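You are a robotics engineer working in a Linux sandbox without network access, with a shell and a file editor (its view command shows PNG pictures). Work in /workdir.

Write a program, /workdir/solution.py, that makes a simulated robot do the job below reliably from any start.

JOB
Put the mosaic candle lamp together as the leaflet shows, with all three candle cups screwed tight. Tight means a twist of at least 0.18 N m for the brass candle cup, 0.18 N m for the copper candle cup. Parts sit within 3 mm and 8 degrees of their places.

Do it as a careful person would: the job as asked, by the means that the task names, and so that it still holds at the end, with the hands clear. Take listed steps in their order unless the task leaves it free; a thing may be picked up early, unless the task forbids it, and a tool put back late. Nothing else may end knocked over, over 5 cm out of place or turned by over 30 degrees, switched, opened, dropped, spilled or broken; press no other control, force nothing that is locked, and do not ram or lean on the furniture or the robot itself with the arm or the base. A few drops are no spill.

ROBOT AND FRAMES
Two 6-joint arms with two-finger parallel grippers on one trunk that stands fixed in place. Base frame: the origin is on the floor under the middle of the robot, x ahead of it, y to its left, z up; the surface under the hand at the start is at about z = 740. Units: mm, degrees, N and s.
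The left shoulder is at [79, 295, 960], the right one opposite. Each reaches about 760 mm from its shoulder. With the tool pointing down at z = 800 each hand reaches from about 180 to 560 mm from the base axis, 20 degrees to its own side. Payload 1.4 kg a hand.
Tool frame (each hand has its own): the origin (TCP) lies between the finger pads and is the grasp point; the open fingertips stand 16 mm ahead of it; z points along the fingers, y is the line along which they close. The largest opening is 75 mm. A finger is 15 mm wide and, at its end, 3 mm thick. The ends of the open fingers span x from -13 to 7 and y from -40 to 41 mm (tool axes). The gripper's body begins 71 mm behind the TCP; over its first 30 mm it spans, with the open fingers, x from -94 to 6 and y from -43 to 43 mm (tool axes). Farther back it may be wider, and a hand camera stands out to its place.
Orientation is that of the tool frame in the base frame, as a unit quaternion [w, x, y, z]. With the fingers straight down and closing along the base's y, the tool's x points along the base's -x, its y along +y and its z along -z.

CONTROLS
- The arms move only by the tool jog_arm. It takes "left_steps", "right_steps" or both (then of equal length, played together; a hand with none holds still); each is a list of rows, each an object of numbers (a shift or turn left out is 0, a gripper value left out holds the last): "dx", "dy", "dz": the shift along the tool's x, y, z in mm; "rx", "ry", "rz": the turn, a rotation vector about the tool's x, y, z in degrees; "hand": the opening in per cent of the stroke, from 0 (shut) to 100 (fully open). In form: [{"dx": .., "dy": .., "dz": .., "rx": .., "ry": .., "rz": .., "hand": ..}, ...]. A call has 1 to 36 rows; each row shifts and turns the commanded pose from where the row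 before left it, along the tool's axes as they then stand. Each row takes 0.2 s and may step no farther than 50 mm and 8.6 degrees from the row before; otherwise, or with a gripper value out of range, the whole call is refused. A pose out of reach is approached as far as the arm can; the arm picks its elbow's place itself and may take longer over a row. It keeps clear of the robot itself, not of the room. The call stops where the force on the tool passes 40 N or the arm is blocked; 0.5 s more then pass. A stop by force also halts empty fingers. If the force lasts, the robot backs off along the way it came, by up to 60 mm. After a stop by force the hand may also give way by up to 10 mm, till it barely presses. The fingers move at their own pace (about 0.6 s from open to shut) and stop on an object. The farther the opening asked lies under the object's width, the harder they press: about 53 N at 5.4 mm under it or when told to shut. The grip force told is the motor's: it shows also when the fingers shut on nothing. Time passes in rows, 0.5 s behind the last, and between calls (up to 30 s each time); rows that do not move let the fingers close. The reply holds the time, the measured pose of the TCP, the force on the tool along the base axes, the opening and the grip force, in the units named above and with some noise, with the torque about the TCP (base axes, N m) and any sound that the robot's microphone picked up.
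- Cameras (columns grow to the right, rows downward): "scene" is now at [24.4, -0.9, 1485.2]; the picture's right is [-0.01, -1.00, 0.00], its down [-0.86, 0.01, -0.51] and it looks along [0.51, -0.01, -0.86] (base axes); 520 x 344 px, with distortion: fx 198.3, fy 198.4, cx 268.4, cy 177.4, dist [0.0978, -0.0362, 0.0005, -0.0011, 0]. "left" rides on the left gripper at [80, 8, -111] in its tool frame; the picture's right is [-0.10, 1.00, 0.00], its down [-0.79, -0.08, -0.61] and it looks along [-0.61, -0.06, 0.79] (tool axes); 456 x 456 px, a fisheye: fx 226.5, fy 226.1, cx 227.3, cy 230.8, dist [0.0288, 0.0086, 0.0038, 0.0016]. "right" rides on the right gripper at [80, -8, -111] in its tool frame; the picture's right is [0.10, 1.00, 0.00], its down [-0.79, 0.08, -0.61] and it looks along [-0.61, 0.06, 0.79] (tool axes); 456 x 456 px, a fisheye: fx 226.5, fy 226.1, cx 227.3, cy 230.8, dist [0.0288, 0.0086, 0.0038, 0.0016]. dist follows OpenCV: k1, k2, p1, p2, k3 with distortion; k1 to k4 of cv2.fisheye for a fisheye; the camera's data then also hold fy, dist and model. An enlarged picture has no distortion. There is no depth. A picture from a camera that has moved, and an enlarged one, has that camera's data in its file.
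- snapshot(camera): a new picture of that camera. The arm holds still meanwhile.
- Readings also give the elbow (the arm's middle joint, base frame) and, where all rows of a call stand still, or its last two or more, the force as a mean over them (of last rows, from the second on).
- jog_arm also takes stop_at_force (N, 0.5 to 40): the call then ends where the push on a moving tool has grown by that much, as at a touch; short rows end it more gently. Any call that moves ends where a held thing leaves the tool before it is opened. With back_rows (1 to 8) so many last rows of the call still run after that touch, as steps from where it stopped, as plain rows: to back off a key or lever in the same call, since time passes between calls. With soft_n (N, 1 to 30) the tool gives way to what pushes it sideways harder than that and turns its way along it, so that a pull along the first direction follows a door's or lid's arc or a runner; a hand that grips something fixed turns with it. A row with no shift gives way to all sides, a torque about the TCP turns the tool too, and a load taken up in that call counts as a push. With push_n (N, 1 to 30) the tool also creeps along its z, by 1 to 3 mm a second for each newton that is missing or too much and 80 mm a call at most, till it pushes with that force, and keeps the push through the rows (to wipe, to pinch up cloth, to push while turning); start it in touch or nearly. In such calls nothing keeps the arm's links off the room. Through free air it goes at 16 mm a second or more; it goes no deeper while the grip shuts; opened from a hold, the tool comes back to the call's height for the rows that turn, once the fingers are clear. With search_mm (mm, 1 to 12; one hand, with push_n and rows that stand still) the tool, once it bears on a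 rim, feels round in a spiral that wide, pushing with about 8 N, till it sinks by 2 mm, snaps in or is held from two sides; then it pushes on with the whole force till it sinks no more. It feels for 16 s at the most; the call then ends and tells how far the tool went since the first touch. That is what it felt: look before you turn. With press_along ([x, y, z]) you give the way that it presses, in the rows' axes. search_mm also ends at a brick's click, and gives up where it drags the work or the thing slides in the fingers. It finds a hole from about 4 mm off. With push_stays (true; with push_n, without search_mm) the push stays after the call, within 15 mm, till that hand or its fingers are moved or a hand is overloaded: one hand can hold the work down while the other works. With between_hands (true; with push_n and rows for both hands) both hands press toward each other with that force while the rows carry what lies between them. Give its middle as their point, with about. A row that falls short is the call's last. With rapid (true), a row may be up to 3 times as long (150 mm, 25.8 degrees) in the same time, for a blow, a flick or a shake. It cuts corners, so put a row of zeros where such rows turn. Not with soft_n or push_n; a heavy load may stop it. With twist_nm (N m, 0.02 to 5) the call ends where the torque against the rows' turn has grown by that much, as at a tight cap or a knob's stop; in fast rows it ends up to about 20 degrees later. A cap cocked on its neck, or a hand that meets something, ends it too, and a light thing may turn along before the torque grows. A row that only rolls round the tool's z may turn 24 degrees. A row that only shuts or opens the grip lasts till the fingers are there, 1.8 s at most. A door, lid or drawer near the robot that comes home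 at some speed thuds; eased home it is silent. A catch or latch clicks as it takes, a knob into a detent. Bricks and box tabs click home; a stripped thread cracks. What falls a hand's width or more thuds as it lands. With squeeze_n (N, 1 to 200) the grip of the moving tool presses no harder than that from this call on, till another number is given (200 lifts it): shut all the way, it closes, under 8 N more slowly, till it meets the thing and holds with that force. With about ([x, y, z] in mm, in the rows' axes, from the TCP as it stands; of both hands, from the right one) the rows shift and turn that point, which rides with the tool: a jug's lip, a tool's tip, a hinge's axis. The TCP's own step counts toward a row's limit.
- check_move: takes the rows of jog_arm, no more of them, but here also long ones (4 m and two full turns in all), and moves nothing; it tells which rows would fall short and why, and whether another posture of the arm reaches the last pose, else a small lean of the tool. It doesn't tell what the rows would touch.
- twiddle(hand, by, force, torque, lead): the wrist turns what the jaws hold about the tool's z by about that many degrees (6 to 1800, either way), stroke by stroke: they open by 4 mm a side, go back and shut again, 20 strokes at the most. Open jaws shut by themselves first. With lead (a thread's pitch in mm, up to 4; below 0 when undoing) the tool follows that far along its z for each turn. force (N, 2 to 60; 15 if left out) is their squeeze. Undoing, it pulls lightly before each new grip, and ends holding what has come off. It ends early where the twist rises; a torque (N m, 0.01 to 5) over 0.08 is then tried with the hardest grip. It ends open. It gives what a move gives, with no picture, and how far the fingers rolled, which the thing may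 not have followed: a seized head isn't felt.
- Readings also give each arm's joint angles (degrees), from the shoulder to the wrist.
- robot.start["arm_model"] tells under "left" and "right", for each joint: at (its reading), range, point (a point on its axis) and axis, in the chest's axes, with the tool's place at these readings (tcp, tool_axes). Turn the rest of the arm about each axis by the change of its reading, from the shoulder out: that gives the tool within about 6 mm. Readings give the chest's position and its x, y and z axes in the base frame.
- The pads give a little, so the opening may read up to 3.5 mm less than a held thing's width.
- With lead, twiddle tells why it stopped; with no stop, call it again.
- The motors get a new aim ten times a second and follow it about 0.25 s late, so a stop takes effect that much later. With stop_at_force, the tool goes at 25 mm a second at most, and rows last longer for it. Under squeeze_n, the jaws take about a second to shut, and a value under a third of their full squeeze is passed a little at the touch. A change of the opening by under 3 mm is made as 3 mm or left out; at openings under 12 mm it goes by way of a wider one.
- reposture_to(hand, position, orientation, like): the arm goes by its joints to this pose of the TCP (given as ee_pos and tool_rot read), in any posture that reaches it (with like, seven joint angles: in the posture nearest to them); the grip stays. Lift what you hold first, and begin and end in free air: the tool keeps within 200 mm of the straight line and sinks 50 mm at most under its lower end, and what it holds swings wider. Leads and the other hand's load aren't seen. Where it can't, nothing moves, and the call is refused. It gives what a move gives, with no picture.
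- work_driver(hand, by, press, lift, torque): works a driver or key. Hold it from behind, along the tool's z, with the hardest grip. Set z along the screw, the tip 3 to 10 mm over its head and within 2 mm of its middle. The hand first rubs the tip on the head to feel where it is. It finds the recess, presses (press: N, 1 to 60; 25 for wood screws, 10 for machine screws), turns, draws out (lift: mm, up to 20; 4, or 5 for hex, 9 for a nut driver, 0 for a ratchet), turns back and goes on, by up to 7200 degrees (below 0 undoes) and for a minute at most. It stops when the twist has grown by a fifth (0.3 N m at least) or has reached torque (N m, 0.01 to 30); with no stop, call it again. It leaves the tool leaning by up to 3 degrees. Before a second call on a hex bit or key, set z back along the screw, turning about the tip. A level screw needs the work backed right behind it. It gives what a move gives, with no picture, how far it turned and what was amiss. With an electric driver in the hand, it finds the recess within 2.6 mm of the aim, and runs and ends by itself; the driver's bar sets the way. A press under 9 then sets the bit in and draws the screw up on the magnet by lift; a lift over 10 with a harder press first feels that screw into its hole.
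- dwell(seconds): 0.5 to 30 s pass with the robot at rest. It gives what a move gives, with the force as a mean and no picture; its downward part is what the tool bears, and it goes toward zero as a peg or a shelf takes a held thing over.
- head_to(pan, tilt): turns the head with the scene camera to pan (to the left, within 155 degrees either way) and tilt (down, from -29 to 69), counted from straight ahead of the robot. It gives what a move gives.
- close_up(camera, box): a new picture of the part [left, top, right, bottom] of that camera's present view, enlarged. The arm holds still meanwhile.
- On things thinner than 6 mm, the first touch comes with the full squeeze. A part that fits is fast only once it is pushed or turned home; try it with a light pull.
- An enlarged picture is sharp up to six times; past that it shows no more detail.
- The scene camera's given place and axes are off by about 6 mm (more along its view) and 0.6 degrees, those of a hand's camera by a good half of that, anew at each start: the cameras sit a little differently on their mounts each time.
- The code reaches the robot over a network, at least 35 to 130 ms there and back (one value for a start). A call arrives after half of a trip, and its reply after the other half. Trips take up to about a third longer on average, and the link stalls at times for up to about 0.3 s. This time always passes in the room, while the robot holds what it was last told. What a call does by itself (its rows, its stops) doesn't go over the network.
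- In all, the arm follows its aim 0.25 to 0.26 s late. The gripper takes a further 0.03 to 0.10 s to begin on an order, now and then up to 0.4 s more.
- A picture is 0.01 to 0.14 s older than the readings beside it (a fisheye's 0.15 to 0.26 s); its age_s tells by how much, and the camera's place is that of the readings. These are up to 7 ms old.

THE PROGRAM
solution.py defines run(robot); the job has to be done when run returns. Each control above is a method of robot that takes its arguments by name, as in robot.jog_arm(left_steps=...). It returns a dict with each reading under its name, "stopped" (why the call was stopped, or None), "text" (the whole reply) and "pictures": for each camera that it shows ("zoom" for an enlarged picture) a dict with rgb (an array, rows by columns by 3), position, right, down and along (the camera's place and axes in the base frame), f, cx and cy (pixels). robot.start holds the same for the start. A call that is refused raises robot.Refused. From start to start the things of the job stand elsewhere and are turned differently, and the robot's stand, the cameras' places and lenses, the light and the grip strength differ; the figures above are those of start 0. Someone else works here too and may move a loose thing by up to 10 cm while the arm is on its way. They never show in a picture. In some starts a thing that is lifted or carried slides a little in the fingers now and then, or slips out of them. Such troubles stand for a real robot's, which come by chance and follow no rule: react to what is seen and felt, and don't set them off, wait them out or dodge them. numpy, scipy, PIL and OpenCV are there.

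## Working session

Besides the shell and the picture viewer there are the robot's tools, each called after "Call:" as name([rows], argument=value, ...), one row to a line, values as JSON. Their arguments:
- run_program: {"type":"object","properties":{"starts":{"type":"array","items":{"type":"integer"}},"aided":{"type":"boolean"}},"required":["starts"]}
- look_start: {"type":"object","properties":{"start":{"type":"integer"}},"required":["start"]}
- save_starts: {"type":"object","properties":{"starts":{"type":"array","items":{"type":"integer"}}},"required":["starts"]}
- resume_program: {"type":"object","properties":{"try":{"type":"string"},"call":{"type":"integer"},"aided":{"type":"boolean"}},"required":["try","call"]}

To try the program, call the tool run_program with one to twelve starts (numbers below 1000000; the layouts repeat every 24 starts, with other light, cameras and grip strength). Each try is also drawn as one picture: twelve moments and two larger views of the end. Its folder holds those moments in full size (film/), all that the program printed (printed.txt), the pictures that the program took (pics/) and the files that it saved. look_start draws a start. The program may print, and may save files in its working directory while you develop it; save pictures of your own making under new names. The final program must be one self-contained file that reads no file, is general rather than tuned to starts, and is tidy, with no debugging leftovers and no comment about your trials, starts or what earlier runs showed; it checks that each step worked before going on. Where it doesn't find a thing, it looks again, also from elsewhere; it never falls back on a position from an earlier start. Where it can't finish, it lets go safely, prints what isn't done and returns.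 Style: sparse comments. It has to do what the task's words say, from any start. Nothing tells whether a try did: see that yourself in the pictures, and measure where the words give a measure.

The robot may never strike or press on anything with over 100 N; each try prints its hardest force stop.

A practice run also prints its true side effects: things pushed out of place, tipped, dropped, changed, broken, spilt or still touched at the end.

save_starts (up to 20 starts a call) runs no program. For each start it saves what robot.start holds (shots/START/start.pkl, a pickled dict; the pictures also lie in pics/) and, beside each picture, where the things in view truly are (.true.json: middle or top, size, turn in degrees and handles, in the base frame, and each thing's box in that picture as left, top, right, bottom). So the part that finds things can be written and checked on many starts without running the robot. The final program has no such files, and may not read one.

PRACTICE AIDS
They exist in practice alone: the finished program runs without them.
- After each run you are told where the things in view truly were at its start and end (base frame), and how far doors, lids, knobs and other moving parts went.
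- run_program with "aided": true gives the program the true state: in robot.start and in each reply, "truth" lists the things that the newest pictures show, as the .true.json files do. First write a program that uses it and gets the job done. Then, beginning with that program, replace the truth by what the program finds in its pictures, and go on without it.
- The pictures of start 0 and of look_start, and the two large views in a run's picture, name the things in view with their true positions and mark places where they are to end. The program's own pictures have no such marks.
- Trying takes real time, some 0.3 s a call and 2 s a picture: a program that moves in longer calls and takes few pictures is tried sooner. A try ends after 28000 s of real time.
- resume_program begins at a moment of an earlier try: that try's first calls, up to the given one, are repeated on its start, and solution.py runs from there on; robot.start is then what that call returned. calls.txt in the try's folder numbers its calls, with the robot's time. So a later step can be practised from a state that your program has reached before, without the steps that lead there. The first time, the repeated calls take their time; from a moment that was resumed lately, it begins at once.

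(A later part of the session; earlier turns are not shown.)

```bash
cd /workdir; ls -la . src dev; wc -l src/* dev/*.py; cat src/10_base.py src/20_shapes.py
```

```text
.:
total 36
drwxr-xr-x  8 agent agent 4096 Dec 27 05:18 .
drwxr-xr-x 22 root  root  4096 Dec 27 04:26 ..
drwxr-xr-x  3 agent agent 4096 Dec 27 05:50 dev
drwxr-xr-x  2 agent agent 4096 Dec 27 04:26 pics
drwxr-xr-x 32 agent agent 4096 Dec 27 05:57 runs
drwxr-xr-x 22 agent agent 4096 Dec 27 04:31 shots
-rw-r--r--  1 agent agent 1544 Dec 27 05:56 solution.py
drwxr-xr-x  2 agent agent 4096 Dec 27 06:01 src
drwxr-xr-x  3 agent agent 4096 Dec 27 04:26 start0

dev:
total 251460
drwxr-xr-x 3 agent agent     4096 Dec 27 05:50 .
drwxr-xr-x 8 agent agent     4096 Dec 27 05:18 ..
drwxr-xr-x 2 agent agent     4096 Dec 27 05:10 __pycache__
-rw-r--r-- 1 agent agent    34798 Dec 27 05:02 cam2_009_start17.pkl
-rw-r--r-- 1 agent agent    35716 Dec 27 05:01 cam2_009_start4.pkl
-rw-r--r-- 1 agent agent 46316683 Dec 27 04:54 cam_008_start17.pkl
-rw-r--r-- 1 agent agent 15652121 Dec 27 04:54 cam_008_start2.pkl
-rw-r--r-- 1 agent agent 97634694 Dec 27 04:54 cam_009_start17.pkl
-rw-r--r-- 1 agent agent 97632191 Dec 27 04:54 cam_009_start4.pkl
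-rw-r--r-- 1 agent agent      959 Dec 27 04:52 camfit.py
-rw-r--r-- 1 agent agent      985 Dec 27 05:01 camfit2.py
-rw-r--r-- 1 agent agent      960 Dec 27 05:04 ekftest.py
-rw-r--r-- 1 agent agent     2584 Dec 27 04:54 errfit.py
-rw-r--r-- 1 agent agent     3107 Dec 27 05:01 errfit2.py
-rw-r--r-- 1 agent agent     2637 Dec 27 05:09 exp.py
-rw-r--r-- 1 agent agent     2452 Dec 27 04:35 kin.py
-rw-r--r-- 1 agent agent     4768 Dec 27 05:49 layout0.pkl
-rw-r--r-- 1 agent agent     4768 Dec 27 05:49 layout1.pkl
-rw-r--r-- 1 agent agent     4768 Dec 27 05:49 layout2.pkl
-rw-r--r-- 1 agent agent     4768 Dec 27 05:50 layout3.pkl
-rw-r--r-- 1 agent agent     4768 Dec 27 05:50 layout4.pkl
-rw-r--r-- 1 agent agent     4768 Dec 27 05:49 layout5.pkl
-rw-r--r-- 1 agent agent     4768 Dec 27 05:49 layout6.pkl
-rw-r--r-- 1 agent agent     4768 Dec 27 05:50 layout7.pkl
-rw-r--r-- 1 agent agent     4768 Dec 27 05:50 layout8.pkl
-rw-r--r-- 1 agent agent     4768 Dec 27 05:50 layout9.pkl
-rw-r--r-- 1 agent agent      819 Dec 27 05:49 layouts.py
-rw-r--r-- 1 agent agent     1489 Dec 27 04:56 lib.py
-rw-r--r-- 1 agent agent     2118 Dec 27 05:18 mock.py
-rw-r--r-- 1 agent agent      572 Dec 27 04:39 mont.py
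-rw-r--r-- 1 agent agent     3490 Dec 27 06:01 plantest.py
-rw-r--r-- 1 agent agent      769 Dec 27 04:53 prof.pkl
-rw-r--r-- 1 agent agent     2171 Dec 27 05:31 proffit.py
-rw-r--r-- 1 agent agent     4276 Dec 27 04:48 rig.py
-rw-r--r-- 1 agent agent     1798 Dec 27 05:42 scantest.py
-rw-r--r-- 1 agent agent     2708 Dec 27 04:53 shapefit.py
-rw-r--r-- 1 agent agent     1883 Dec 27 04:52 shapes0.py
-rw-r--r-- 1 agent agent     6459 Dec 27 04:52 vis0.py

src:
total 92
drwxr-xr-x 2 agent agent  4096 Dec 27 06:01 .
drwxr-xr-x 8 agent agent  4096 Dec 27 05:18 ..
-rw-r--r-- 1 agent agent  4705 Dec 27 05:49 10_base.py
-rw-r--r-- 1 agent agent  6868 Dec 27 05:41 20_shapes.py
-rw-r--r-- 1 agent agent  8754 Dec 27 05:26 30_vision.py
-rw-r--r-- 1 agent agent  2276 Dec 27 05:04 40_belief.py
-rw-r--r-- 1 agent agent  6991 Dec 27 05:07 50_robot.py
-rw-r--r-- 1 agent agent  1829 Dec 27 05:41 60_things.py
-rw-r--r-- 1 agent agent  9665 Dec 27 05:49 62_scan.py
-rw-r--r-- 1 agent agent  4710 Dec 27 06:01 65_space.py
-rw-r--r-- 1 agent agent 18413 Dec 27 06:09 70_plan.py
   138 src/10_base.py
   118 src/20_shapes.py
   181 src/30_vision.py
    54 src/40_belief.py
   186 src/50_robot.py
    50 src/60_things.py
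   170 src/62_scan.py
   104 src/65_space.py
   322 src/70_plan.py
    21 dev/camfit.py
    17 dev/camfit2.py
    14 dev/ekftest.py
    45 dev/errfit.py
    54 dev/errfit2.py
    44 dev/exp.py
    53 dev/kin.py
    14 dev/layouts.py
    24 dev/lib.py
    35 dev/mock.py
    12 dev/mont.py
    60 dev/plantest.py
    35 dev/proffit.py
    82 dev/rig.py
    27 dev/scantest.py
    44 dev/shapefit.py
    27 dev/shapes0.py
   112 dev/vis0.py
  2043 total
"""Assembles the mosaic candle lamp with two soft arms, guided by the cameras."""
import functools
import itertools

import cv2
import numpy as np
from scipy.spatial import ConvexHull
from scipy.spatial.transform import Rotation

TABLE = 740.0
SIDE = {"left": 1, "right": -1}
EX, EY, EZ = np.eye(3)
rad, deg, norm = np.radians, np.degrees, np.linalg.norm


class Trouble(Exception):
    """A step did not work; it may be tried again."""


# ---------------------------------------------------------------- poses (4 x 4)

def unit(v):
    return v / (norm(v, axis=-1, keepdims=True) + 1e-12)


def pose(p=(0, 0, 0), R=np.eye(3)):
    p, R = np.asarray(p, float), np.asarray(R, float)
    T = np.zeros(np.broadcast_shapes(p.shape[:-1], R.shape[:-2]) + (4, 4))
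    T[..., :3, :3], T[..., :3, 3], T[..., 3, 3] = R, p, 1
    return T


def spin(axis, angle):
    """Turn about the x, y or z axis (0, 1, 2), in radians."""
    c, s = np.cos(angle), np.sin(angle)
    T = np.tile(np.eye(4), np.shape(angle) + (1, 1))
    i, j = (axis + 1) % 3, (axis + 2) % 3
    T[..., i, i], T[..., i, j], T[..., j, i], T[..., j, j] = c, -s, s, c
    return T


def inv(T):
    R = np.swapaxes(T[..., :3, :3], -1, -2)
    return pose(-(R @ T[..., :3, 3:])[..., 0], R)


def apply(T, X):
    return np.asarray(X, float) @ np.swapaxes(T[..., :3, :3], -1, -2) + (T[..., None, :3, 3] if T.ndim > 2 else T[:3, 3])


def rotvec(T):
    return Rotation.from_matrix(T[..., :3, :3]).as_rotvec()


def nudge(x, pivot):
    """Motion that turns by x[3:] about the pivot and shifts by x[:3]."""
    R = Rotation.from_rotvec(x[3:]).as_matrix()
    return pose(pivot + x[:3] - R @ pivot, R)


def twist(T, pivot):
    return np.r_[apply(T, pivot) - pivot, rotvec(T)]


def between(A, B, t):
    t = np.asarray(t, float)[..., None]
    return pose(A[:3, 3] + t * (B - A)[:3, 3], A[:3, :3] @ Rotation.from_rotvec(t * rotvec(inv(A) @ B)).as_matrix())


def swing(a, b):
    """Shortest rotation vector from direction a to direction b."""
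    return unit(np.cross(a, b)) * np.arccos(np.clip(a @ b, -1, 1))


def lean(T):
    return deg(np.arccos(np.clip(T[2, 2], -1, 1)))


def heading(v):
    return np.arctan2(v[..., 1], v[..., 0])


def wrap(a, period=2 * np.pi):
    return (a + period / 2) % period - period / 2


def up(z):
    return pose(np.multiply.outer(z, EZ))


# ---------------------------------------------------------------- arm kinematics

Q_LOW, Q_HIGH = rad([-148, -88, 2, -88, 2, -118]), rad([173, 118, 175, 88, 178, 118])
UPPER_ARM, FOREARM, ELBOW_BEND = 264.0, np.hypot(245, 60), np.arctan2(60, 245)
TOOL = pose([166.3, 0, -44]) @ spin(1, np.pi / 2)
DOWN = spin(1, np.pi)


def shoulder(side):
    return np.array([60.0, 300 * side, 960])


def frames(side, q):
    """Frames of the six joints, then of the tool."""
    F = [pose(shoulder(side)) @ spin(2, -side * q[..., 0])]
    for offset, axis, angle in (([20, 0, 0], 1, q[..., 1]), ([0, 0, UPPER_ARM], 1, q[..., 2] - np.pi / 2),
                                ([245, 0, 60], 1, q[..., 3]), ([74, 0, 0], 2, side * (q[..., 4] - np.pi / 2)),
                                ([0, 0, 0], 0, -side * q[..., 5])):
        F.append(F[-1] @ pose(offset) @ spin(axis, angle))
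    return F + [F[-1] @ TOOL]


def joints(side, T, error=None):
    """Joint angles for tool poses, and the room left to the nearest limit in degrees."""
    x, y, z = (T[..., :3, k] for k in range(3))
    w = T[..., :3, 3] - 44 * x - 166.3 * z - shoulder(side)
    pan = heading(w)
    c, s = np.cos(pan), np.sin(pan)
    pitch = np.arctan2(-z[..., 2], z[..., 0] * c + z[..., 1] * s)
    yaw = np.arcsin(np.clip(z[..., 1] * c - z[..., 0] * s, -1, 1))
    out, high = np.hypot(w[..., 0], w[..., 1]) - 20 - 74 * np.cos(pitch), w[..., 2] + 74 * np.sin(pitch)
    cos = (out ** 2 + high ** 2 - UPPER_ARM ** 2 - FOREARM ** 2) / (2 * UPPER_ARM * FOREARM)
    bend = np.arccos(np.clip(cos, -1, 1))
    lift = np.arctan2(out, high) - np.arctan2(FOREARM * np.sin(bend), UPPER_ARM + FOREARM * np.cos(bend))
    top = np.stack([np.sin(pitch) * c, np.sin(pitch) * s, np.cos(pitch)], -1)
    roll = np.arctan2(-(y * top).sum(-1), -(x * top).sum(-1))
    elbow = bend + ELBOW_BEND
    q = np.stack([-side * pan, lift, elbow, pitch + np.pi / 2 - lift - elbow, np.pi / 2 + side * yaw, side * roll], -1)
    if error:
        q = q - error(q - error(q))
        bend = q[..., 2] - ELBOW_BEND
    room = deg(np.minimum(q - Q_LOW, Q_HIGH - q).min(-1))
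    return q, np.minimum(room, np.minimum(deg(bend) - 10, 25 + 100 * (1 - cos)) - 1000 * np.maximum(cos - 1, 0))


def aimed(yaw, tilt):
    """Tool attitude: fingers down, then swung toward the heading yaw by tilt."""
    return spin(2, yaw) @ spin(1, -tilt) @ DOWN


# ---------------------------------------------------------------- shapes

def box_corners(low, high):
    return np.where(np.indices((2, 2, 2)).reshape(3, -1).T, high, low)


class Lathe:
    """Turned part. The outline runs anticlockwise in (radius, height, mark); a mark of 1 is a
    ring that shows, 0 shows only on the silhouette, -1 is never relied on."""

    def __init__(self, *outline):
        outline = np.array(outline, float)
        self.P, self.mark = outline[:, :2], outline[:, 2]
        step = np.roll(self.P, -1, 0) - self.P
        self.length, self.normal = norm(step, axis=1), unit(step[:, ::-1] * [1, -1])
        (_, z0), (r, z1) = self.P.min(0), self.P.max(0)
        self.low, self.high = np.array([-r, -r, z0]), np.array([r, r, z1])
        grid = np.zeros((int((z1 - z0) * 5) + 12, int(r * 5) + 12), np.uint8)
        cv2.fillPoly(grid, [np.round((self.P - [0, z0 - 1]) * 80).astype(np.int32)], 1, shift=4)
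        self.grid = cv2.erode(grid, np.ones((3, 3), np.uint8)) > 0
        rings = [apply(spin(2, np.linspace(0, 2 * np.pi, 21)), [[r, 0, z]])[:, 0] for r, z in self.P]
        self.pieces = [np.vstack([rings[i - 1], rings[i]]) for i in range(len(rings)) if self.normal[i - 1, 0] > .05]

    def inside(self, X):
        i = ((X[..., 2] - self.low[2] + 1) * 5 + .5).astype(int).clip(0, self.grid.shape[0] - 1)
        j = (np.hypot(X[..., 0], X[..., 1]) * 5 + .5).astype(int).clip(0, self.grid.shape[1] - 1)
        return self.grid[i, j]

    def edges(self, eye, step):
        """Points and tangents of the rings and silhouette lines seen from the eye."""
        away, toward = np.hypot(eye[0], eye[1]) + 1e-9, heading(eye)
        out = [np.zeros((0, 6))]
        for i, (r, z) in enumerate(self.P):
            n, m, j = self.normal[i], self.normal[i - 1], (i + 1) % len(self.P)
            if r > 1 and self.mark[i] >= 0:
                a = np.linspace(0, 2 * np.pi, max(16, int(2 * np.pi * r / step)), endpoint=False)
                u = away * np.cos(a - toward) - r
                f, g = n[0] * u + n[1] * (eye[2] - z) > 0, m[0] * u + m[1] * (eye[2] - z) > 0
                a = a[f | g if self.mark[i] else f ^ g]
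                out.append(np.c_[r * np.cos(a), r * np.sin(a), 0 * a + z, -np.sin(a), np.cos(a), 0 * a])
            if n[0] > .05 and max(self.mark[i], self.mark[j]) >= 0:
                cos = (r - n[1] * (eye[2] - z) / n[0]) / away
                count = int(self.length[i] / step + .5)
                if abs(cos) < .97 and count:
                    rr, zz = (self.P[i] + np.outer((np.arange(count) + .5) / count, self.P[j] - self.P[i])).T
                    for a in (toward + np.arccos(cos), toward - np.arccos(cos)):
                        along = [-n[1] * np.cos(a), -n[1] * np.sin(a), n[0]]
                        out.append(np.c_[rr * np.cos(a), rr * np.sin(a), zz, np.tile(along, (count, 1))])
        return np.vstack(out)


class Block:
    """Box, maybe with a square hole down its middle; axes names the directions of its useful edges."""

    def __init__(self, low, high, hole=0, axes=(0, 1, 2)):
        self.low, self.high, self.hole, self.axes = np.array(low, float), np.array(high, float), hole, axes
        self.pieces = [box_corners(self.low, self.high)]

    def inside(self, X):
        solid = ((X > self.low + .25) & (X < self.high - .25)).all(-1)
        return solid & (np.abs(X[..., :2]).max(-1) > self.hole + .25) if self.hole else solid

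    def edges(self, eye, step):
        boxes = [(self.low, self.high, self.axes)]
        if self.hole:
            boxes.append((np.r_[-self.hole, -self.hole, self.high[2]], np.r_[self.hole, self.hole, self.high[2]], (0, 1)))
        out = []
        for low, high, axes in boxes:
            for k in axes:
                i, j = (k + 1) % 3, (k + 2) % 3
                count = max(2, int((high - low)[k] / step))
                for a in {low[i], high[i]}:
                    for b in {low[j], high[j]}:
                        line = np.zeros((count, 6))
                        line[:, i], line[:, j], line[:, 3 + k] = a, b, 1
                        line[:, k] = np.linspace(low[k] + 1, high[k] - 1, count)
                        out.append(line)
        return np.vstack(out)


def hides(shape, X, eye):
    """Which points lie behind the shape, both in the shape's frame."""
    d = unit(eye - X) + 1e-9
    a, b = (shape.low - X) / d, (shape.high - X) / d
    near, far = np.maximum(np.minimum(a, b).max(1), .5), np.minimum(np.maximum(a, b).min(1), norm(eye - X, axis=1))
    hit = far > near
    t = near[hit, None] + (far - near)[hit, None] * np.linspace(0, 1, 48)
    hit[hit] = shape.inside(X[hit, None] + d[hit, None] * t[..., None]).any(1)
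    return hit


ARM_REACH = 95.0
HERE = np.eye(4)
BAR_END = Lathe((0, 0, 0), (16, 0, 0), (16, 11, 0), (15.2, 12, 1), (0, 12, 0))
STUD = Lathe((0, 12, -1), (3.8, 12, 0), (3.8, 15, 0), (2.9, 15, -1), (2.9, 24.3, 0), (2.3, 25, 1), (0, 25, 0))
FOOT_BASE = Lathe((0, 0, 0), (72, 0, 0), (72, 7, 0), (68, 11.5, 0), (45, 19, 0), (22, 25, 0), (22, 32, 1), (0, 32, 0))
ROD_SQUARE = Block((-4, -4, 32), (4, 4, 114), axes=(2,))
ROD_ROUND = Lathe((0, 114, -1), (3.9, 114, 0), (3.9, 171.5, 0), (3.1, 172.5, 1), (0, 172.5, 0))
SHAPES = {
    "foot": [(FOOT_BASE, HERE), (ROD_SQUARE, HERE), (ROD_ROUND, HERE)],
    "bell": [(Lathe((6, 0, 1), (21, 0, 0), (21, 7, 0), (21.8, 8.5, 0), (21, 9.3, 1), (13.5, 18.5, 0), (14, 26, 1), (6, 26, 1)), HERE)],
    "ball": [(Lathe((6, 0, 1), (13, 0, 0), (21.5, 8, 0), (22.7, 10.5, 1), (25, 16, 0), (25, 28, 0), (22.7, 33.5, 1), (21.5, 36, 1),
                    (13, 44, 1), (6, 44, 1)), HERE)],
    "bar": [(Block((-15, -16, 0), (15, 16, 12), hole=4.4), HERE)]
    + [(Block((x, -7.3, 0), (x + 66, 7.3, 11.6), axes=(0,)), HERE) for x in (-81, 15)]
    + [(shape, pose([x, 0, 0])) for x in (-ARM_REACH, ARM_REACH) for shape in (BAR_END, STUD)],
    "column": [(Lathe((4.2, 0, 1), (14, 0, 0), (14, 9, 1), (9.2, 14, 1), (9.2, 31, 0), (14, 36, 0), (14, 45, 1), (4.2, 45, 1)), HERE)],
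    "pan": [(Lathe((4.2, 0, 0), (29, 0, 0), (29.5, 10.5, 0), (30.1, 11.2, 0), (29.3, 12, 0), (27.2, 12, 0), (26.3, 2.5, -1), (4.2, 2.5, 1)), HERE)],
    "cup": [(Lathe((4, 0, 1), (12.7, 0, 1), (12.7, 31, 0), (14, 34, 1), (10.6, 34, 1), (10, 30, -1), (10, 16, -1), (3.3, 16, -1)), HERE)],
    "candle": [(Lathe((0, 0, 0), (9.1, 0, 0), (9.1, 39.5, 0), (.7, 43.5, -1), (.7, 48, 0), (0, 48, 0)), HERE)],
    "shade": [(Lathe((21, 0, -1), (24, 0, 0), (24.5, 10, 0), (27.7, 20, 0), (29.3, 30, 0), (29.8, 38, 0), (29.1, 46, 0), (27.1, 56, 0),
                     (23.7, 66, 0), (22, 72, 0), (22.6, 80, 1), (18.6, 80, 1), (22, 40, -1)), HERE)],
}
EXTENT = {kind: (np.min([T[:3, 3] + s.low for s, T in parts], 0), np.max([T[:3, 3] + s.high for s, T in parts], 0))
          for kind, parts in SHAPES.items()}
HEIGHT = {kind: high[2] for kind, (_, high) in EXTENT.items()}
```

```bash
cd /workdir; cat src/30_vision.py src/40_belief.py
```

```text
# ---------------------------------------------------------------- fitting shapes to pictures

COLOUR_AXES = np.array([[1, 0, -1], [-.65, 1.3, -.65], [.2, .2, .2]], np.float32).T
FINGER = np.array([(x, y, z) for x, z, thick in ((7, 16, 3), (-6, 16, 3), (7, -8, 7), (7, -70, 27), (-94, -70, 27), (-94, -58, 9))
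                   for y in (0, thick)], float)
HOUSING = np.array([(x, y, z) for x in (-94, 7) for y in (-60, 60) for z in (-70, -200)], float)


def sample(image, U):
    U = U.astype(np.float32)
    return cv2.remap(image, U[..., 0], U[..., 1], cv2.INTER_LINEAR, borderMode=cv2.BORDER_REPLICATE)


def hull_planes(corners, margin):
    planes = ConvexHull(corners).equations
    return planes[:, :3], planes[:, 3] - margin


class View:
    """A picture with its camera; screens are convex bodies (the own gripper) that hide what lies behind."""

    def __init__(self, picture, frame=HERE, screens=()):
        self.picture, self.rgb, self.screens = picture, picture["rgb"], screens
        u, _, v = np.linalg.svd(np.c_[picture["right"], picture["down"], picture["along"]])
        self.T = frame @ pose(picture["position"], u @ v)
        self.f, self.middle = picture["f"], np.array([picture["cx"], picture["cy"]])
        self.size = np.array(self.rgb.shape[1::-1])
        self.layers = {}

    @property
    def eye(self):
        return self.T[:3, 3]

    def layer(self, blur):
        if blur not in self.layers:
            self.layers[blur] = cv2.GaussianBlur(self.rgb.astype(np.float32), (0, 0), blur) @ COLOUR_AXES
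        return self.layers[blur]

    def project(self, X):
        v = (X - self.eye) @ self.T[:3, :3]
        model, k = self.picture.get("model"), self.picture.get("dist")
        if model == "fisheye":
            a = np.arctan2(norm(v[..., :2], axis=-1), v[..., 2])[..., None]
            flat = unit(v[..., :2]) * a * np.polyval([*k[::-1], 1], a * a)
        else:
            flat = v[..., :2] / np.maximum(v[..., 2:], 1)
            if model == "radial":
                flat = flat * np.polyval([k[1], k[0], 1], np.minimum((flat ** 2).sum(-1, keepdims=True), 2.6))
        return flat * [self.f, self.picture.get("fy", self.f)] + self.middle

    def shows(self, X, border=4):
        U = self.project(X)
        seen = ((U > border) & (U < self.size - border)).all(-1)
        if self.picture.get("model") == "fisheye":
            seen &= norm(U - self.middle, axis=-1) < 215
        for normals, offsets in self.screens:
            here, there = X @ normals.T + offsets, normals @ self.eye + offsets
            t = here / (here - there + 1e-12)
            enter = np.where(there < here, t, 0).max(1).clip(0)
            leave = np.where(there > here, t, 1).min(1).clip(max=1)
            seen &= enter >= leave
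        return seen

    def probe(self, U, across, reach):
        """Distance to the likeliest edge along each normal, and how clear that edge is."""
        pace = max(1, round(reach / 8))
        k = np.arange(-np.ceil(reach / pace) - 2, np.ceil(reach / pace) + 3) * pace
        line = U[:, None] + across[:, None] * k[:, None]
        along = across[:, None, ::-1] * [1, -1] * pace
        colour = sum(sample(self.layer(.8 * pace), line + along * w) for w in (-1.5, 0, 1.5)) / 3
        light = colour[..., 2].mean(1, keepdims=True) / .6 + 25
        slope, k = norm(colour[:, 2:] - colour[:, :-2], axis=2) / light, k[1:-1]
        peak = (slope[:, 1:-1] >= slope[:, 2:]) & (slope[:, 1:-1] > slope[:, :-2])
        score = np.minimum(slope[:, 1:-1], .3) * peak * np.exp(-1.4 * (k[1:-1] / reach) ** 2)
        i, j = np.arange(len(U)), score.argmax(1) + 1
        a, b, c = slope[i, j - 1], slope[i, j], slope[i, j + 1]
        offset = k[j] + pace * np.clip(.5 * (a - c) / np.minimum(a - 2 * b + c, -1e-9), -.5, .5)
        return offset, np.clip((b - .02) / .07, 0, 1) * (score.max(1) > 0)

    def slide(self, U, across, reach):
        """Shift of the whole outline, in pixels, that lays it best on the picture's edges."""
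        pace = max(1, round(reach / 24))
        F = self.layer(.9 * pace)
        F = F / (cv2.blur(F[..., 2], (6 * pace + 1,) * 2)[..., None] / .6 + 25) * pace / 4
        pick = np.linspace(0, len(U) - 1, min(len(U), 200)).astype(int)
        k = np.arange(-(reach // pace), reach // pace + 1) * pace
        shifts = np.stack(np.meshgrid(k, k), -1).reshape(-1, 2)
        gx, gy = (sample(cv2.Sobel(F, -1, *d), U[pick, None] + shifts) for d in ((1, 0), (0, 1)))
        mx, my = across[pick, 0, None, None], across[pick, 1, None, None]
        score = np.clip(norm(gx * mx + gy * my, axis=2) - norm(gx * my - gy * mx, axis=2), 0, .15).mean(0)
        return shifts[(score * (1 - .15 * (norm(shifts, axis=1) / max(reach, 1)) ** 2)).argmax()]


def solids(kind, T):
    return [(shape, T @ offset) for shape, offset in SHAPES[kind]]


def outline(view, bodies, others=(), border=4):
    """Edge points and tangents of the bodies that the view should show."""
    out = [np.zeros((0, 6))]
    for shape, T in bodies:
        eye = apply(inv(T), view.eye)
        middle = (shape.low + shape.high) / 2
        span = norm(shape.high - shape.low) / 2 * view.f / max(norm(eye - middle), 30)
        if (np.abs(view.project(apply(T, middle)) - view.size / 2) < view.size / 2 + 2 * span - min(border, 0)).all():
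            E = shape.edges(eye, max(.7, 4.5 * norm(eye - middle) / view.f))
            out.append(np.c_[apply(T, E[:, :3]), E[:, 3:] @ T[:3, :3].T])
    E = np.vstack(out)
    E = E[view.shows(E[:, :3], border)]
    for shape, T in [*bodies, *others]:
        back = inv(T)
        E = E[~hides(shape, apply(back, E[:, :3]), apply(back, view.eye))]
    return E


def imaged(view, E):
    U = view.project(E[:, :3])
    return U, unit((view.project(E[:, :3] + .1 * E[:, 3:]) - U)[:, ::-1] * [1, -1])


class Fit:
    """Rigid motion M that lays the bodies on the pictures' edges. The prior is the covariance of
    that motion about the pivot; search is how far off, in mm, the bodies may appear."""

    def __init__(self, views, bodies, pivot, prior, search=0, fixed=(), moving=(), start=HERE):
        self.M, self.pivot, self.match, self.count = start, np.asarray(pivot, float), 0.0, 0
        self.views, self.bodies, self.fixed, self.moving = views, bodies, fixed, moving
        self.prior = np.linalg.inv(prior if np.ndim(prior) == 2 else np.diag(np.square(prior, dtype=float)))
        self.info = np.zeros((6, 6))
        if search:
            self.jump(views[0], search)
        for stage in ((9, 6), (5, 4), (3, 3)):
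            edges = [self.edges(view) for view in views]
            self.count = sum(map(len, edges))
            if self.count < 12:
                return
            for reach in stage:
                self.step(edges, reach)

    def edges(self, view, border=4):
        moved = [[(shape, self.M @ T) for shape, T in group] for group in (self.bodies, self.moving)]
        E, back = outline(view, moved[0], [*moved[1], *self.fixed], border), inv(self.M)
        return np.c_[apply(back, E[:, :3]), E[:, 3:] @ back[:3, :3].T]

    def moved(self, E):
        return np.c_[apply(self.M, E[:, :3]), E[:, 3:] @ self.M[:3, :3].T]

    def jump(self, view, search):
        E = self.moved(self.edges(view, -20))
        if len(E) >= 12:
            scale = np.mean((E[:, :3] - view.eye) @ view.T[:3, 2]) / view.f
            self.M = pose(view.T[:3, :2] @ view.slide(*imaged(view, E), search / scale) * scale) @ self.M

    def step(self, edges, reach):
        centre, rows = apply(self.M, self.pivot), []
        for view, E in zip(self.views, edges):
            if len(E):
                E = self.moved(E)
                U, across = imaged(view, E)
                J = np.stack([((view.project(E[:, :3] + .01 * a) - U) * across).sum(1) * 100 for a in np.eye(3)], 1)
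                rows.append(np.c_[J, np.cross(E[:, :3] - centre, J), np.c_[view.probe(U, across, reach)]])
        rows = np.vstack(rows)
        J, offset, clear = rows[:, :6], rows[:, 6], rows[:, 7]
        x, done = np.zeros(6), twist(self.M, self.pivot)
        for width in (1, .6, .4, .4, .4):
            w = clear / (1 + ((offset - J @ x) / (reach * width)) ** 2) ** 2 * (1.5 / reach) ** 2
            self.info = J.T @ (J * w[:, None])
            x = np.linalg.solve(self.info + self.prior, J.T @ (w * offset) - self.prior @ done)
        self.M = nudge(x, centre) @ self.M
        self.match = float((clear * (np.abs(offset - J @ x) < 1.3)).mean())

    @property
    def cov(self):
        return np.linalg.inv(self.info + self.prior)


def gripper_screens(tool, gap):
    fingers = [(FINGER + [0, gap / 2, 0]) * [1, s, 1] for s in (1, -1)]
    return [hull_planes(apply(tool, corners), 1.2) for corners in (*fingers, HOUSING)]


# ---------------------------------------------------------------- what is known of arms, cameras and things

# Per arm: joint offsets, sag of the two wrist joints, the arm's mount, the hand camera's mount.
ARM_GUESS = np.r_[np.zeros(6), rad([.45, .5]), 0, 0, 0, 0, rad(-1), 0, np.zeros(6)]
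ARM_DOUBT = np.r_[rad([.7, 1, 1.3, 2.5, 2, 2, .3, .3]), 15, 10, 6, rad([.4, .4, .5]), 2.5, 2.5, 3.5, rad([.3, .3, .3])]
SCENE_DOUBT = np.r_[5, 5, 9, rad([.5, .5, .5])]
LENS = np.array([80, 0, -111.0])


def droop(side, q, x):
    """True less read joint angles."""
    F = frames(side, q)
    weight = apply(F[6], [[-35, 0, -115]])[..., 0, :]
    load = [np.cross(weight - F[j][..., :3, 3], -EZ)[..., None, :] @ axis[..., None] / 100
            for j, axis in ((3, F[3][..., :3, 1]), (4, side * F[4][..., :3, 2]))]
    return x[:6] + (load[0] * x[6] * np.eye(6)[3] + load[1] * x[7] * np.eye(6)[4])[..., 0, :]


def true_tool(side, q, x):
    return nudge(x[8:14], shoulder(side)) @ frames(side, q + droop(side, q, x))[6]


class Belief:
    """Kalman filter over the errors of arms and cameras and the places (x, y, turn) of things."""

    def __init__(self):
        self.x, self.P = np.zeros(0), np.zeros((0, 0))

    def add(self, guess, doubt):
        first = len(self.x)
        self.x, self.P = np.r_[self.x, guess], np.pad(self.P, (0, len(guess)))
        slot = np.arange(first, len(self.x))
        self.reset(slot, guess, doubt)
        return slot

    def reset(self, slot, guess, doubt):
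        self.x[slot], self.P[slot], self.P[:, slot] = guess, 0, 0
        self.P[slot, slot] = np.square(doubt)

    def slopes(self, slot, model, pivot):
        """How the twist of a modelled pose about the pivot depends on the state."""
        H, x = np.zeros((6, len(self.x))), self.x[slot]
        back = inv(model(x))
        H[:, slot] = np.transpose([twist(model(x + d) @ back, pivot) for d in np.eye(len(x)) * 1e-5]) * 1e5
        return H

    def learn(self, H, spread, found, left):
        """Takes in a twist that was expected within spread and is now known within left."""
        gain = self.P @ H.T @ np.linalg.inv(spread)
        self.x = self.x + gain @ found
        self.P = self.P - gain @ (spread - left) @ gain.T
        self.P = (self.P + self.P.T) / 2
```

```bash
cd /workdir; cat src/50_robot.py src/60_things.py
```

```text
# ---------------------------------------------------------------- arms and cameras

STROKE = 75.0


class Rig:
    """The link to the robot, with its newest readings."""

    def __init__(self, robot):
        self.robot, self.reply, self.belief = robot, robot.start, Belief()
        self.arms = [Arm(self, name) for name in SIDE]
        self.head = Head(self)

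    def call(self, name, **arguments):
        try:
            reply = getattr(self.robot, name)(**arguments)
        except self.robot.Refused as refusal:
            raise Trouble(f"{name} refused: {refusal}") from None
        if "left_ee_pos" in reply:
            self.reply = reply
        return reply

    def picture(self, camera, box=None):
        if box is None:
            return self.call("snapshot", camera=camera)["pictures"][camera]
        return self.call("close_up", camera=camera, box=[int(b) for b in box])["pictures"]["zoom"]


class Camera:
    """Takes pictures and places them where the camera is believed to be."""

    def view(self, picture):
        read = View(picture).T
        view = View(picture, screens=self.screens())
        view.camera, view.slot, view.model = self, self.slot, self.model(read)
        view.T = view.model(self.rig.belief.x[self.slot])
        return view

    def blind_view(self):
        view = View(self.sample, screens=self.screens())
        view.T = self.model(self.camera_read)(self.rig.belief.x[self.slot])
        return view

    def snapshot(self):
        return self.view(self.rig.picture(self.name))

    def close_up(self, points):
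        wide = self.blind_view()
        U = wide.project(points)
        half = np.clip(((U.max(0) - U.min(0)) / wide.size).max() / 2, 1 / 12, .36) * wide.size
        middle = np.clip((U.max(0) + U.min(0)) / 2, half + 1, wide.size - half - 1)
        return self.view(self.rig.picture(self.name, np.r_[middle - half, middle + half]))


class Head(Camera):
    def __init__(self, rig):
        self.rig, self.name, self.sample = rig, "scene", rig.reply["pictures"]["scene"]
        self.slot = rig.belief.add(np.zeros(6), SCENE_DOUBT)

    @property
    def camera_read(self):
        return View(self.sample).T

    def model(self, read):
        return lambda x: read @ nudge(x, np.zeros(3))

    def screens(self):
        return []

    def turn(self, pan, tilt):
        self.rig.call("head_to", pan=pan, tilt=tilt)
        self.rig.call("dwell", seconds=.5)
        self.sample = self.rig.picture("scene")
        return self.view(self.sample)


class Arm(Camera):
    def __init__(self, rig, name):
        self.rig, self.name, self.side, self.sample = rig, name, SIDE[name], rig.reply["pictures"][name]
        self.mount, self.aim, self.load = inv(self.read) @ View(self.sample).T, self.read, None
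        belief = rig.belief
        self.slot = belief.add(ARM_GUESS, ARM_DOUBT)
        # The readings are truest in the middle of the arm's own side of the table.
        middle = pose([430, 300 * self.side, 800]) @ DOWN
        q = joints(self.side, middle)[0]
        H = belief.slopes(self.slot, lambda x: true_tool(self.side, q, x), middle[:3, 3])[:3]
        belief.learn(H, H @ belief.P @ H.T + 9 * np.eye(3), (middle - true_tool(self.side, q, self.errors))[:3, 3], 0)

    def reading(self, key):
        return self.rig.reply[f"{self.name}_{key}"]

    @property
    def read(self):
        return pose(self.reading("ee_pos"), Rotation.from_quat(np.roll(self.reading("tool_rot"), -1)).as_matrix())

    @property
    def q(self):
        return joints(self.side, self.read)[0]

    @property
    def gap(self):
        return self.reading("finger_gap")

    @property
    def errors(self):
        return self.rig.belief.x[self.slot]

    @property
    def tool(self):
        return true_tool(self.side, self.q, self.errors)

    @property
    def camera_read(self):
        return self.read @ self.mount

    def model(self, read):
        q = joints(self.side, read @ inv(self.mount))[0]
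        return lambda x: true_tool(self.side, q, x) @ nudge(x[14:], LENS) @ self.mount

    def screens(self):
        return gripper_screens(self.tool, self.gap)

    def solve(self, T):
        """Joint readings at which the tool truly stands at T, and the room left to the limits."""
        x = self.errors
        q, room = joints(self.side, inv(nudge(x[8:14], shoulder(self.side))) @ T, lambda q: droop(self.side, q, x))
        return q, room

    def reading_at(self, T):
        return frames(self.side, self.solve(T)[0])[6]

    def play(self, path, opening=None, rest=1, **options):
        """Commands these poses (as read) row by row; tells why it stopped early, if it did."""
        path = np.array([self.aim, *path])
        steps = inv(path[:-1]) @ path[1:]
        rows = [dict(zip(("dx", "dy", "dz", "rx", "ry", "rz"), map(float, [*s[:3, 3], *deg(rotvec(s))]))) for s in steps]
        rows += [{"dz": 0.0} for _ in range(rest)]
        if opening is not None:
            rows[0]["hand"] = float(np.clip(opening / STROKE, 0, 1) * 100)
        for first in range(0, len(rows), 36):
            stopped = self.rig.call("jog_arm", **{self.name + "_steps": rows[first:first + 36]}, **options)["stopped"]
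            if stopped:
                break
        self.aim = self.read if stopped or "push_n" in options else path[-1]
        return stopped

    def shift(self, start, end, pace=25, **options):
        """Moves the command along a straight line by as much as takes the tool from start to end."""
        count = int(max(norm((end - start)[:3, 3]) / pace, deg(norm(rotvec(inv(start) @ end))) / 7)) + 1
        path = self.reading_at(between(start, end, np.arange(count + 1) / count))
        return self.play(path[1:] @ inv(path[0]) @ self.aim, **options)

    def line(self, T, **options):
        return self.shift(self.tool, T, **options)

    def miss(self, T):
        d = inv(T) @ self.tool
        return norm(d[:3, 3]) + deg(norm(rotvec(d)))

    def settle(self, T, within=1.0, tries=5):
        for _ in range(tries):
            if self.miss(T) < within:
                break
            self.line(T)

    def sweep(self, stations, **options):
        """Moves through these joint angles."""
        path, q = [], self.q
        for goal in stations:
            count = 1
            while True:
                poses = frames(self.side, np.linspace(q, goal, count + 1))[6]
                steps = inv(poses[:-1]) @ poses[1:]
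                if norm(steps[:, :3, 3], axis=1).max() < 36 and deg(norm(rotvec(steps), axis=1)).max() < 7.5:
                    break
                count += 1
            path, q = [*path, *poses[1:]], goal
        lag = between(inv(self.read) @ self.aim, HERE, np.minimum(np.arange(1, len(path) + 1) / 6, 1))
        stopped = self.play(np.array(path) @ lag, rest=3, **options)
        self.aim = between(self.aim, self.read, .3)
        return stopped

    def fingers(self, opening, **options):
        self.play([], opening, **options)


# ---------------------------------------------------------------- things, and looking at them

PLAY = np.square([.5, .5, .4, *rad([.12, .12, .12])])


class Thing:
    """A part. It lies on the table (at its own place), rides on the lamp, or is in a hand;
    seat is its pose on that carrier."""

    def __init__(self, belief, kind, colour, place, seat=HERE, doubt=(10, 10, .2)):
        self.belief, self.kind, self.colour = belief, kind, colour
        self.slot, self.seat, self.carrier = belief.add(place, doubt), seat, None

    def __str__(self):
        return f"{self.colour} {self.kind}".strip()

    def model(self, x):
        return pose([x[0], x[1], TABLE]) @ spin(2, x[2]) @ self.seat

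    @property
    def T(self):
        if self.carrier is None:
            return self.model(self.belief.x[self.slot])
        return (self.carrier.tool if isinstance(self.carrier, Arm) else self.carrier.T) @ self.seat

    @property
    def bodies(self):
        return solids(self.kind, self.T)

    @property
    def middle(self):
        return apply(self.T, [0, 0, HEIGHT[self.kind] / 2])

    def corners(self, margin=0):
        low, high = EXTENT[self.kind]
        return apply(self.T, box_corners(low - margin, high + margin))


def sight(belief, views, thing, bodies, pivot, others=(), search=0, slack=0):
    """Fits the bodies, which go with the thing, to views taken from one place."""
    view = views[0]
    for each in views:
        each.T = each.model(belief.x[each.slot])
    H = belief.slopes(thing.slot, thing.model, pivot) - belief.slopes(view.slot, view.model, pivot)
    spread = H @ belief.P @ H.T + np.diag(PLAY + np.square(slack))
    fit = Fit(views, bodies, pivot, spread, search, others)
    fit.lesson = H, spread, twist(fit.M, pivot), np.linalg.inv(fit.info / 4 + fit.prior)
    return fit
```

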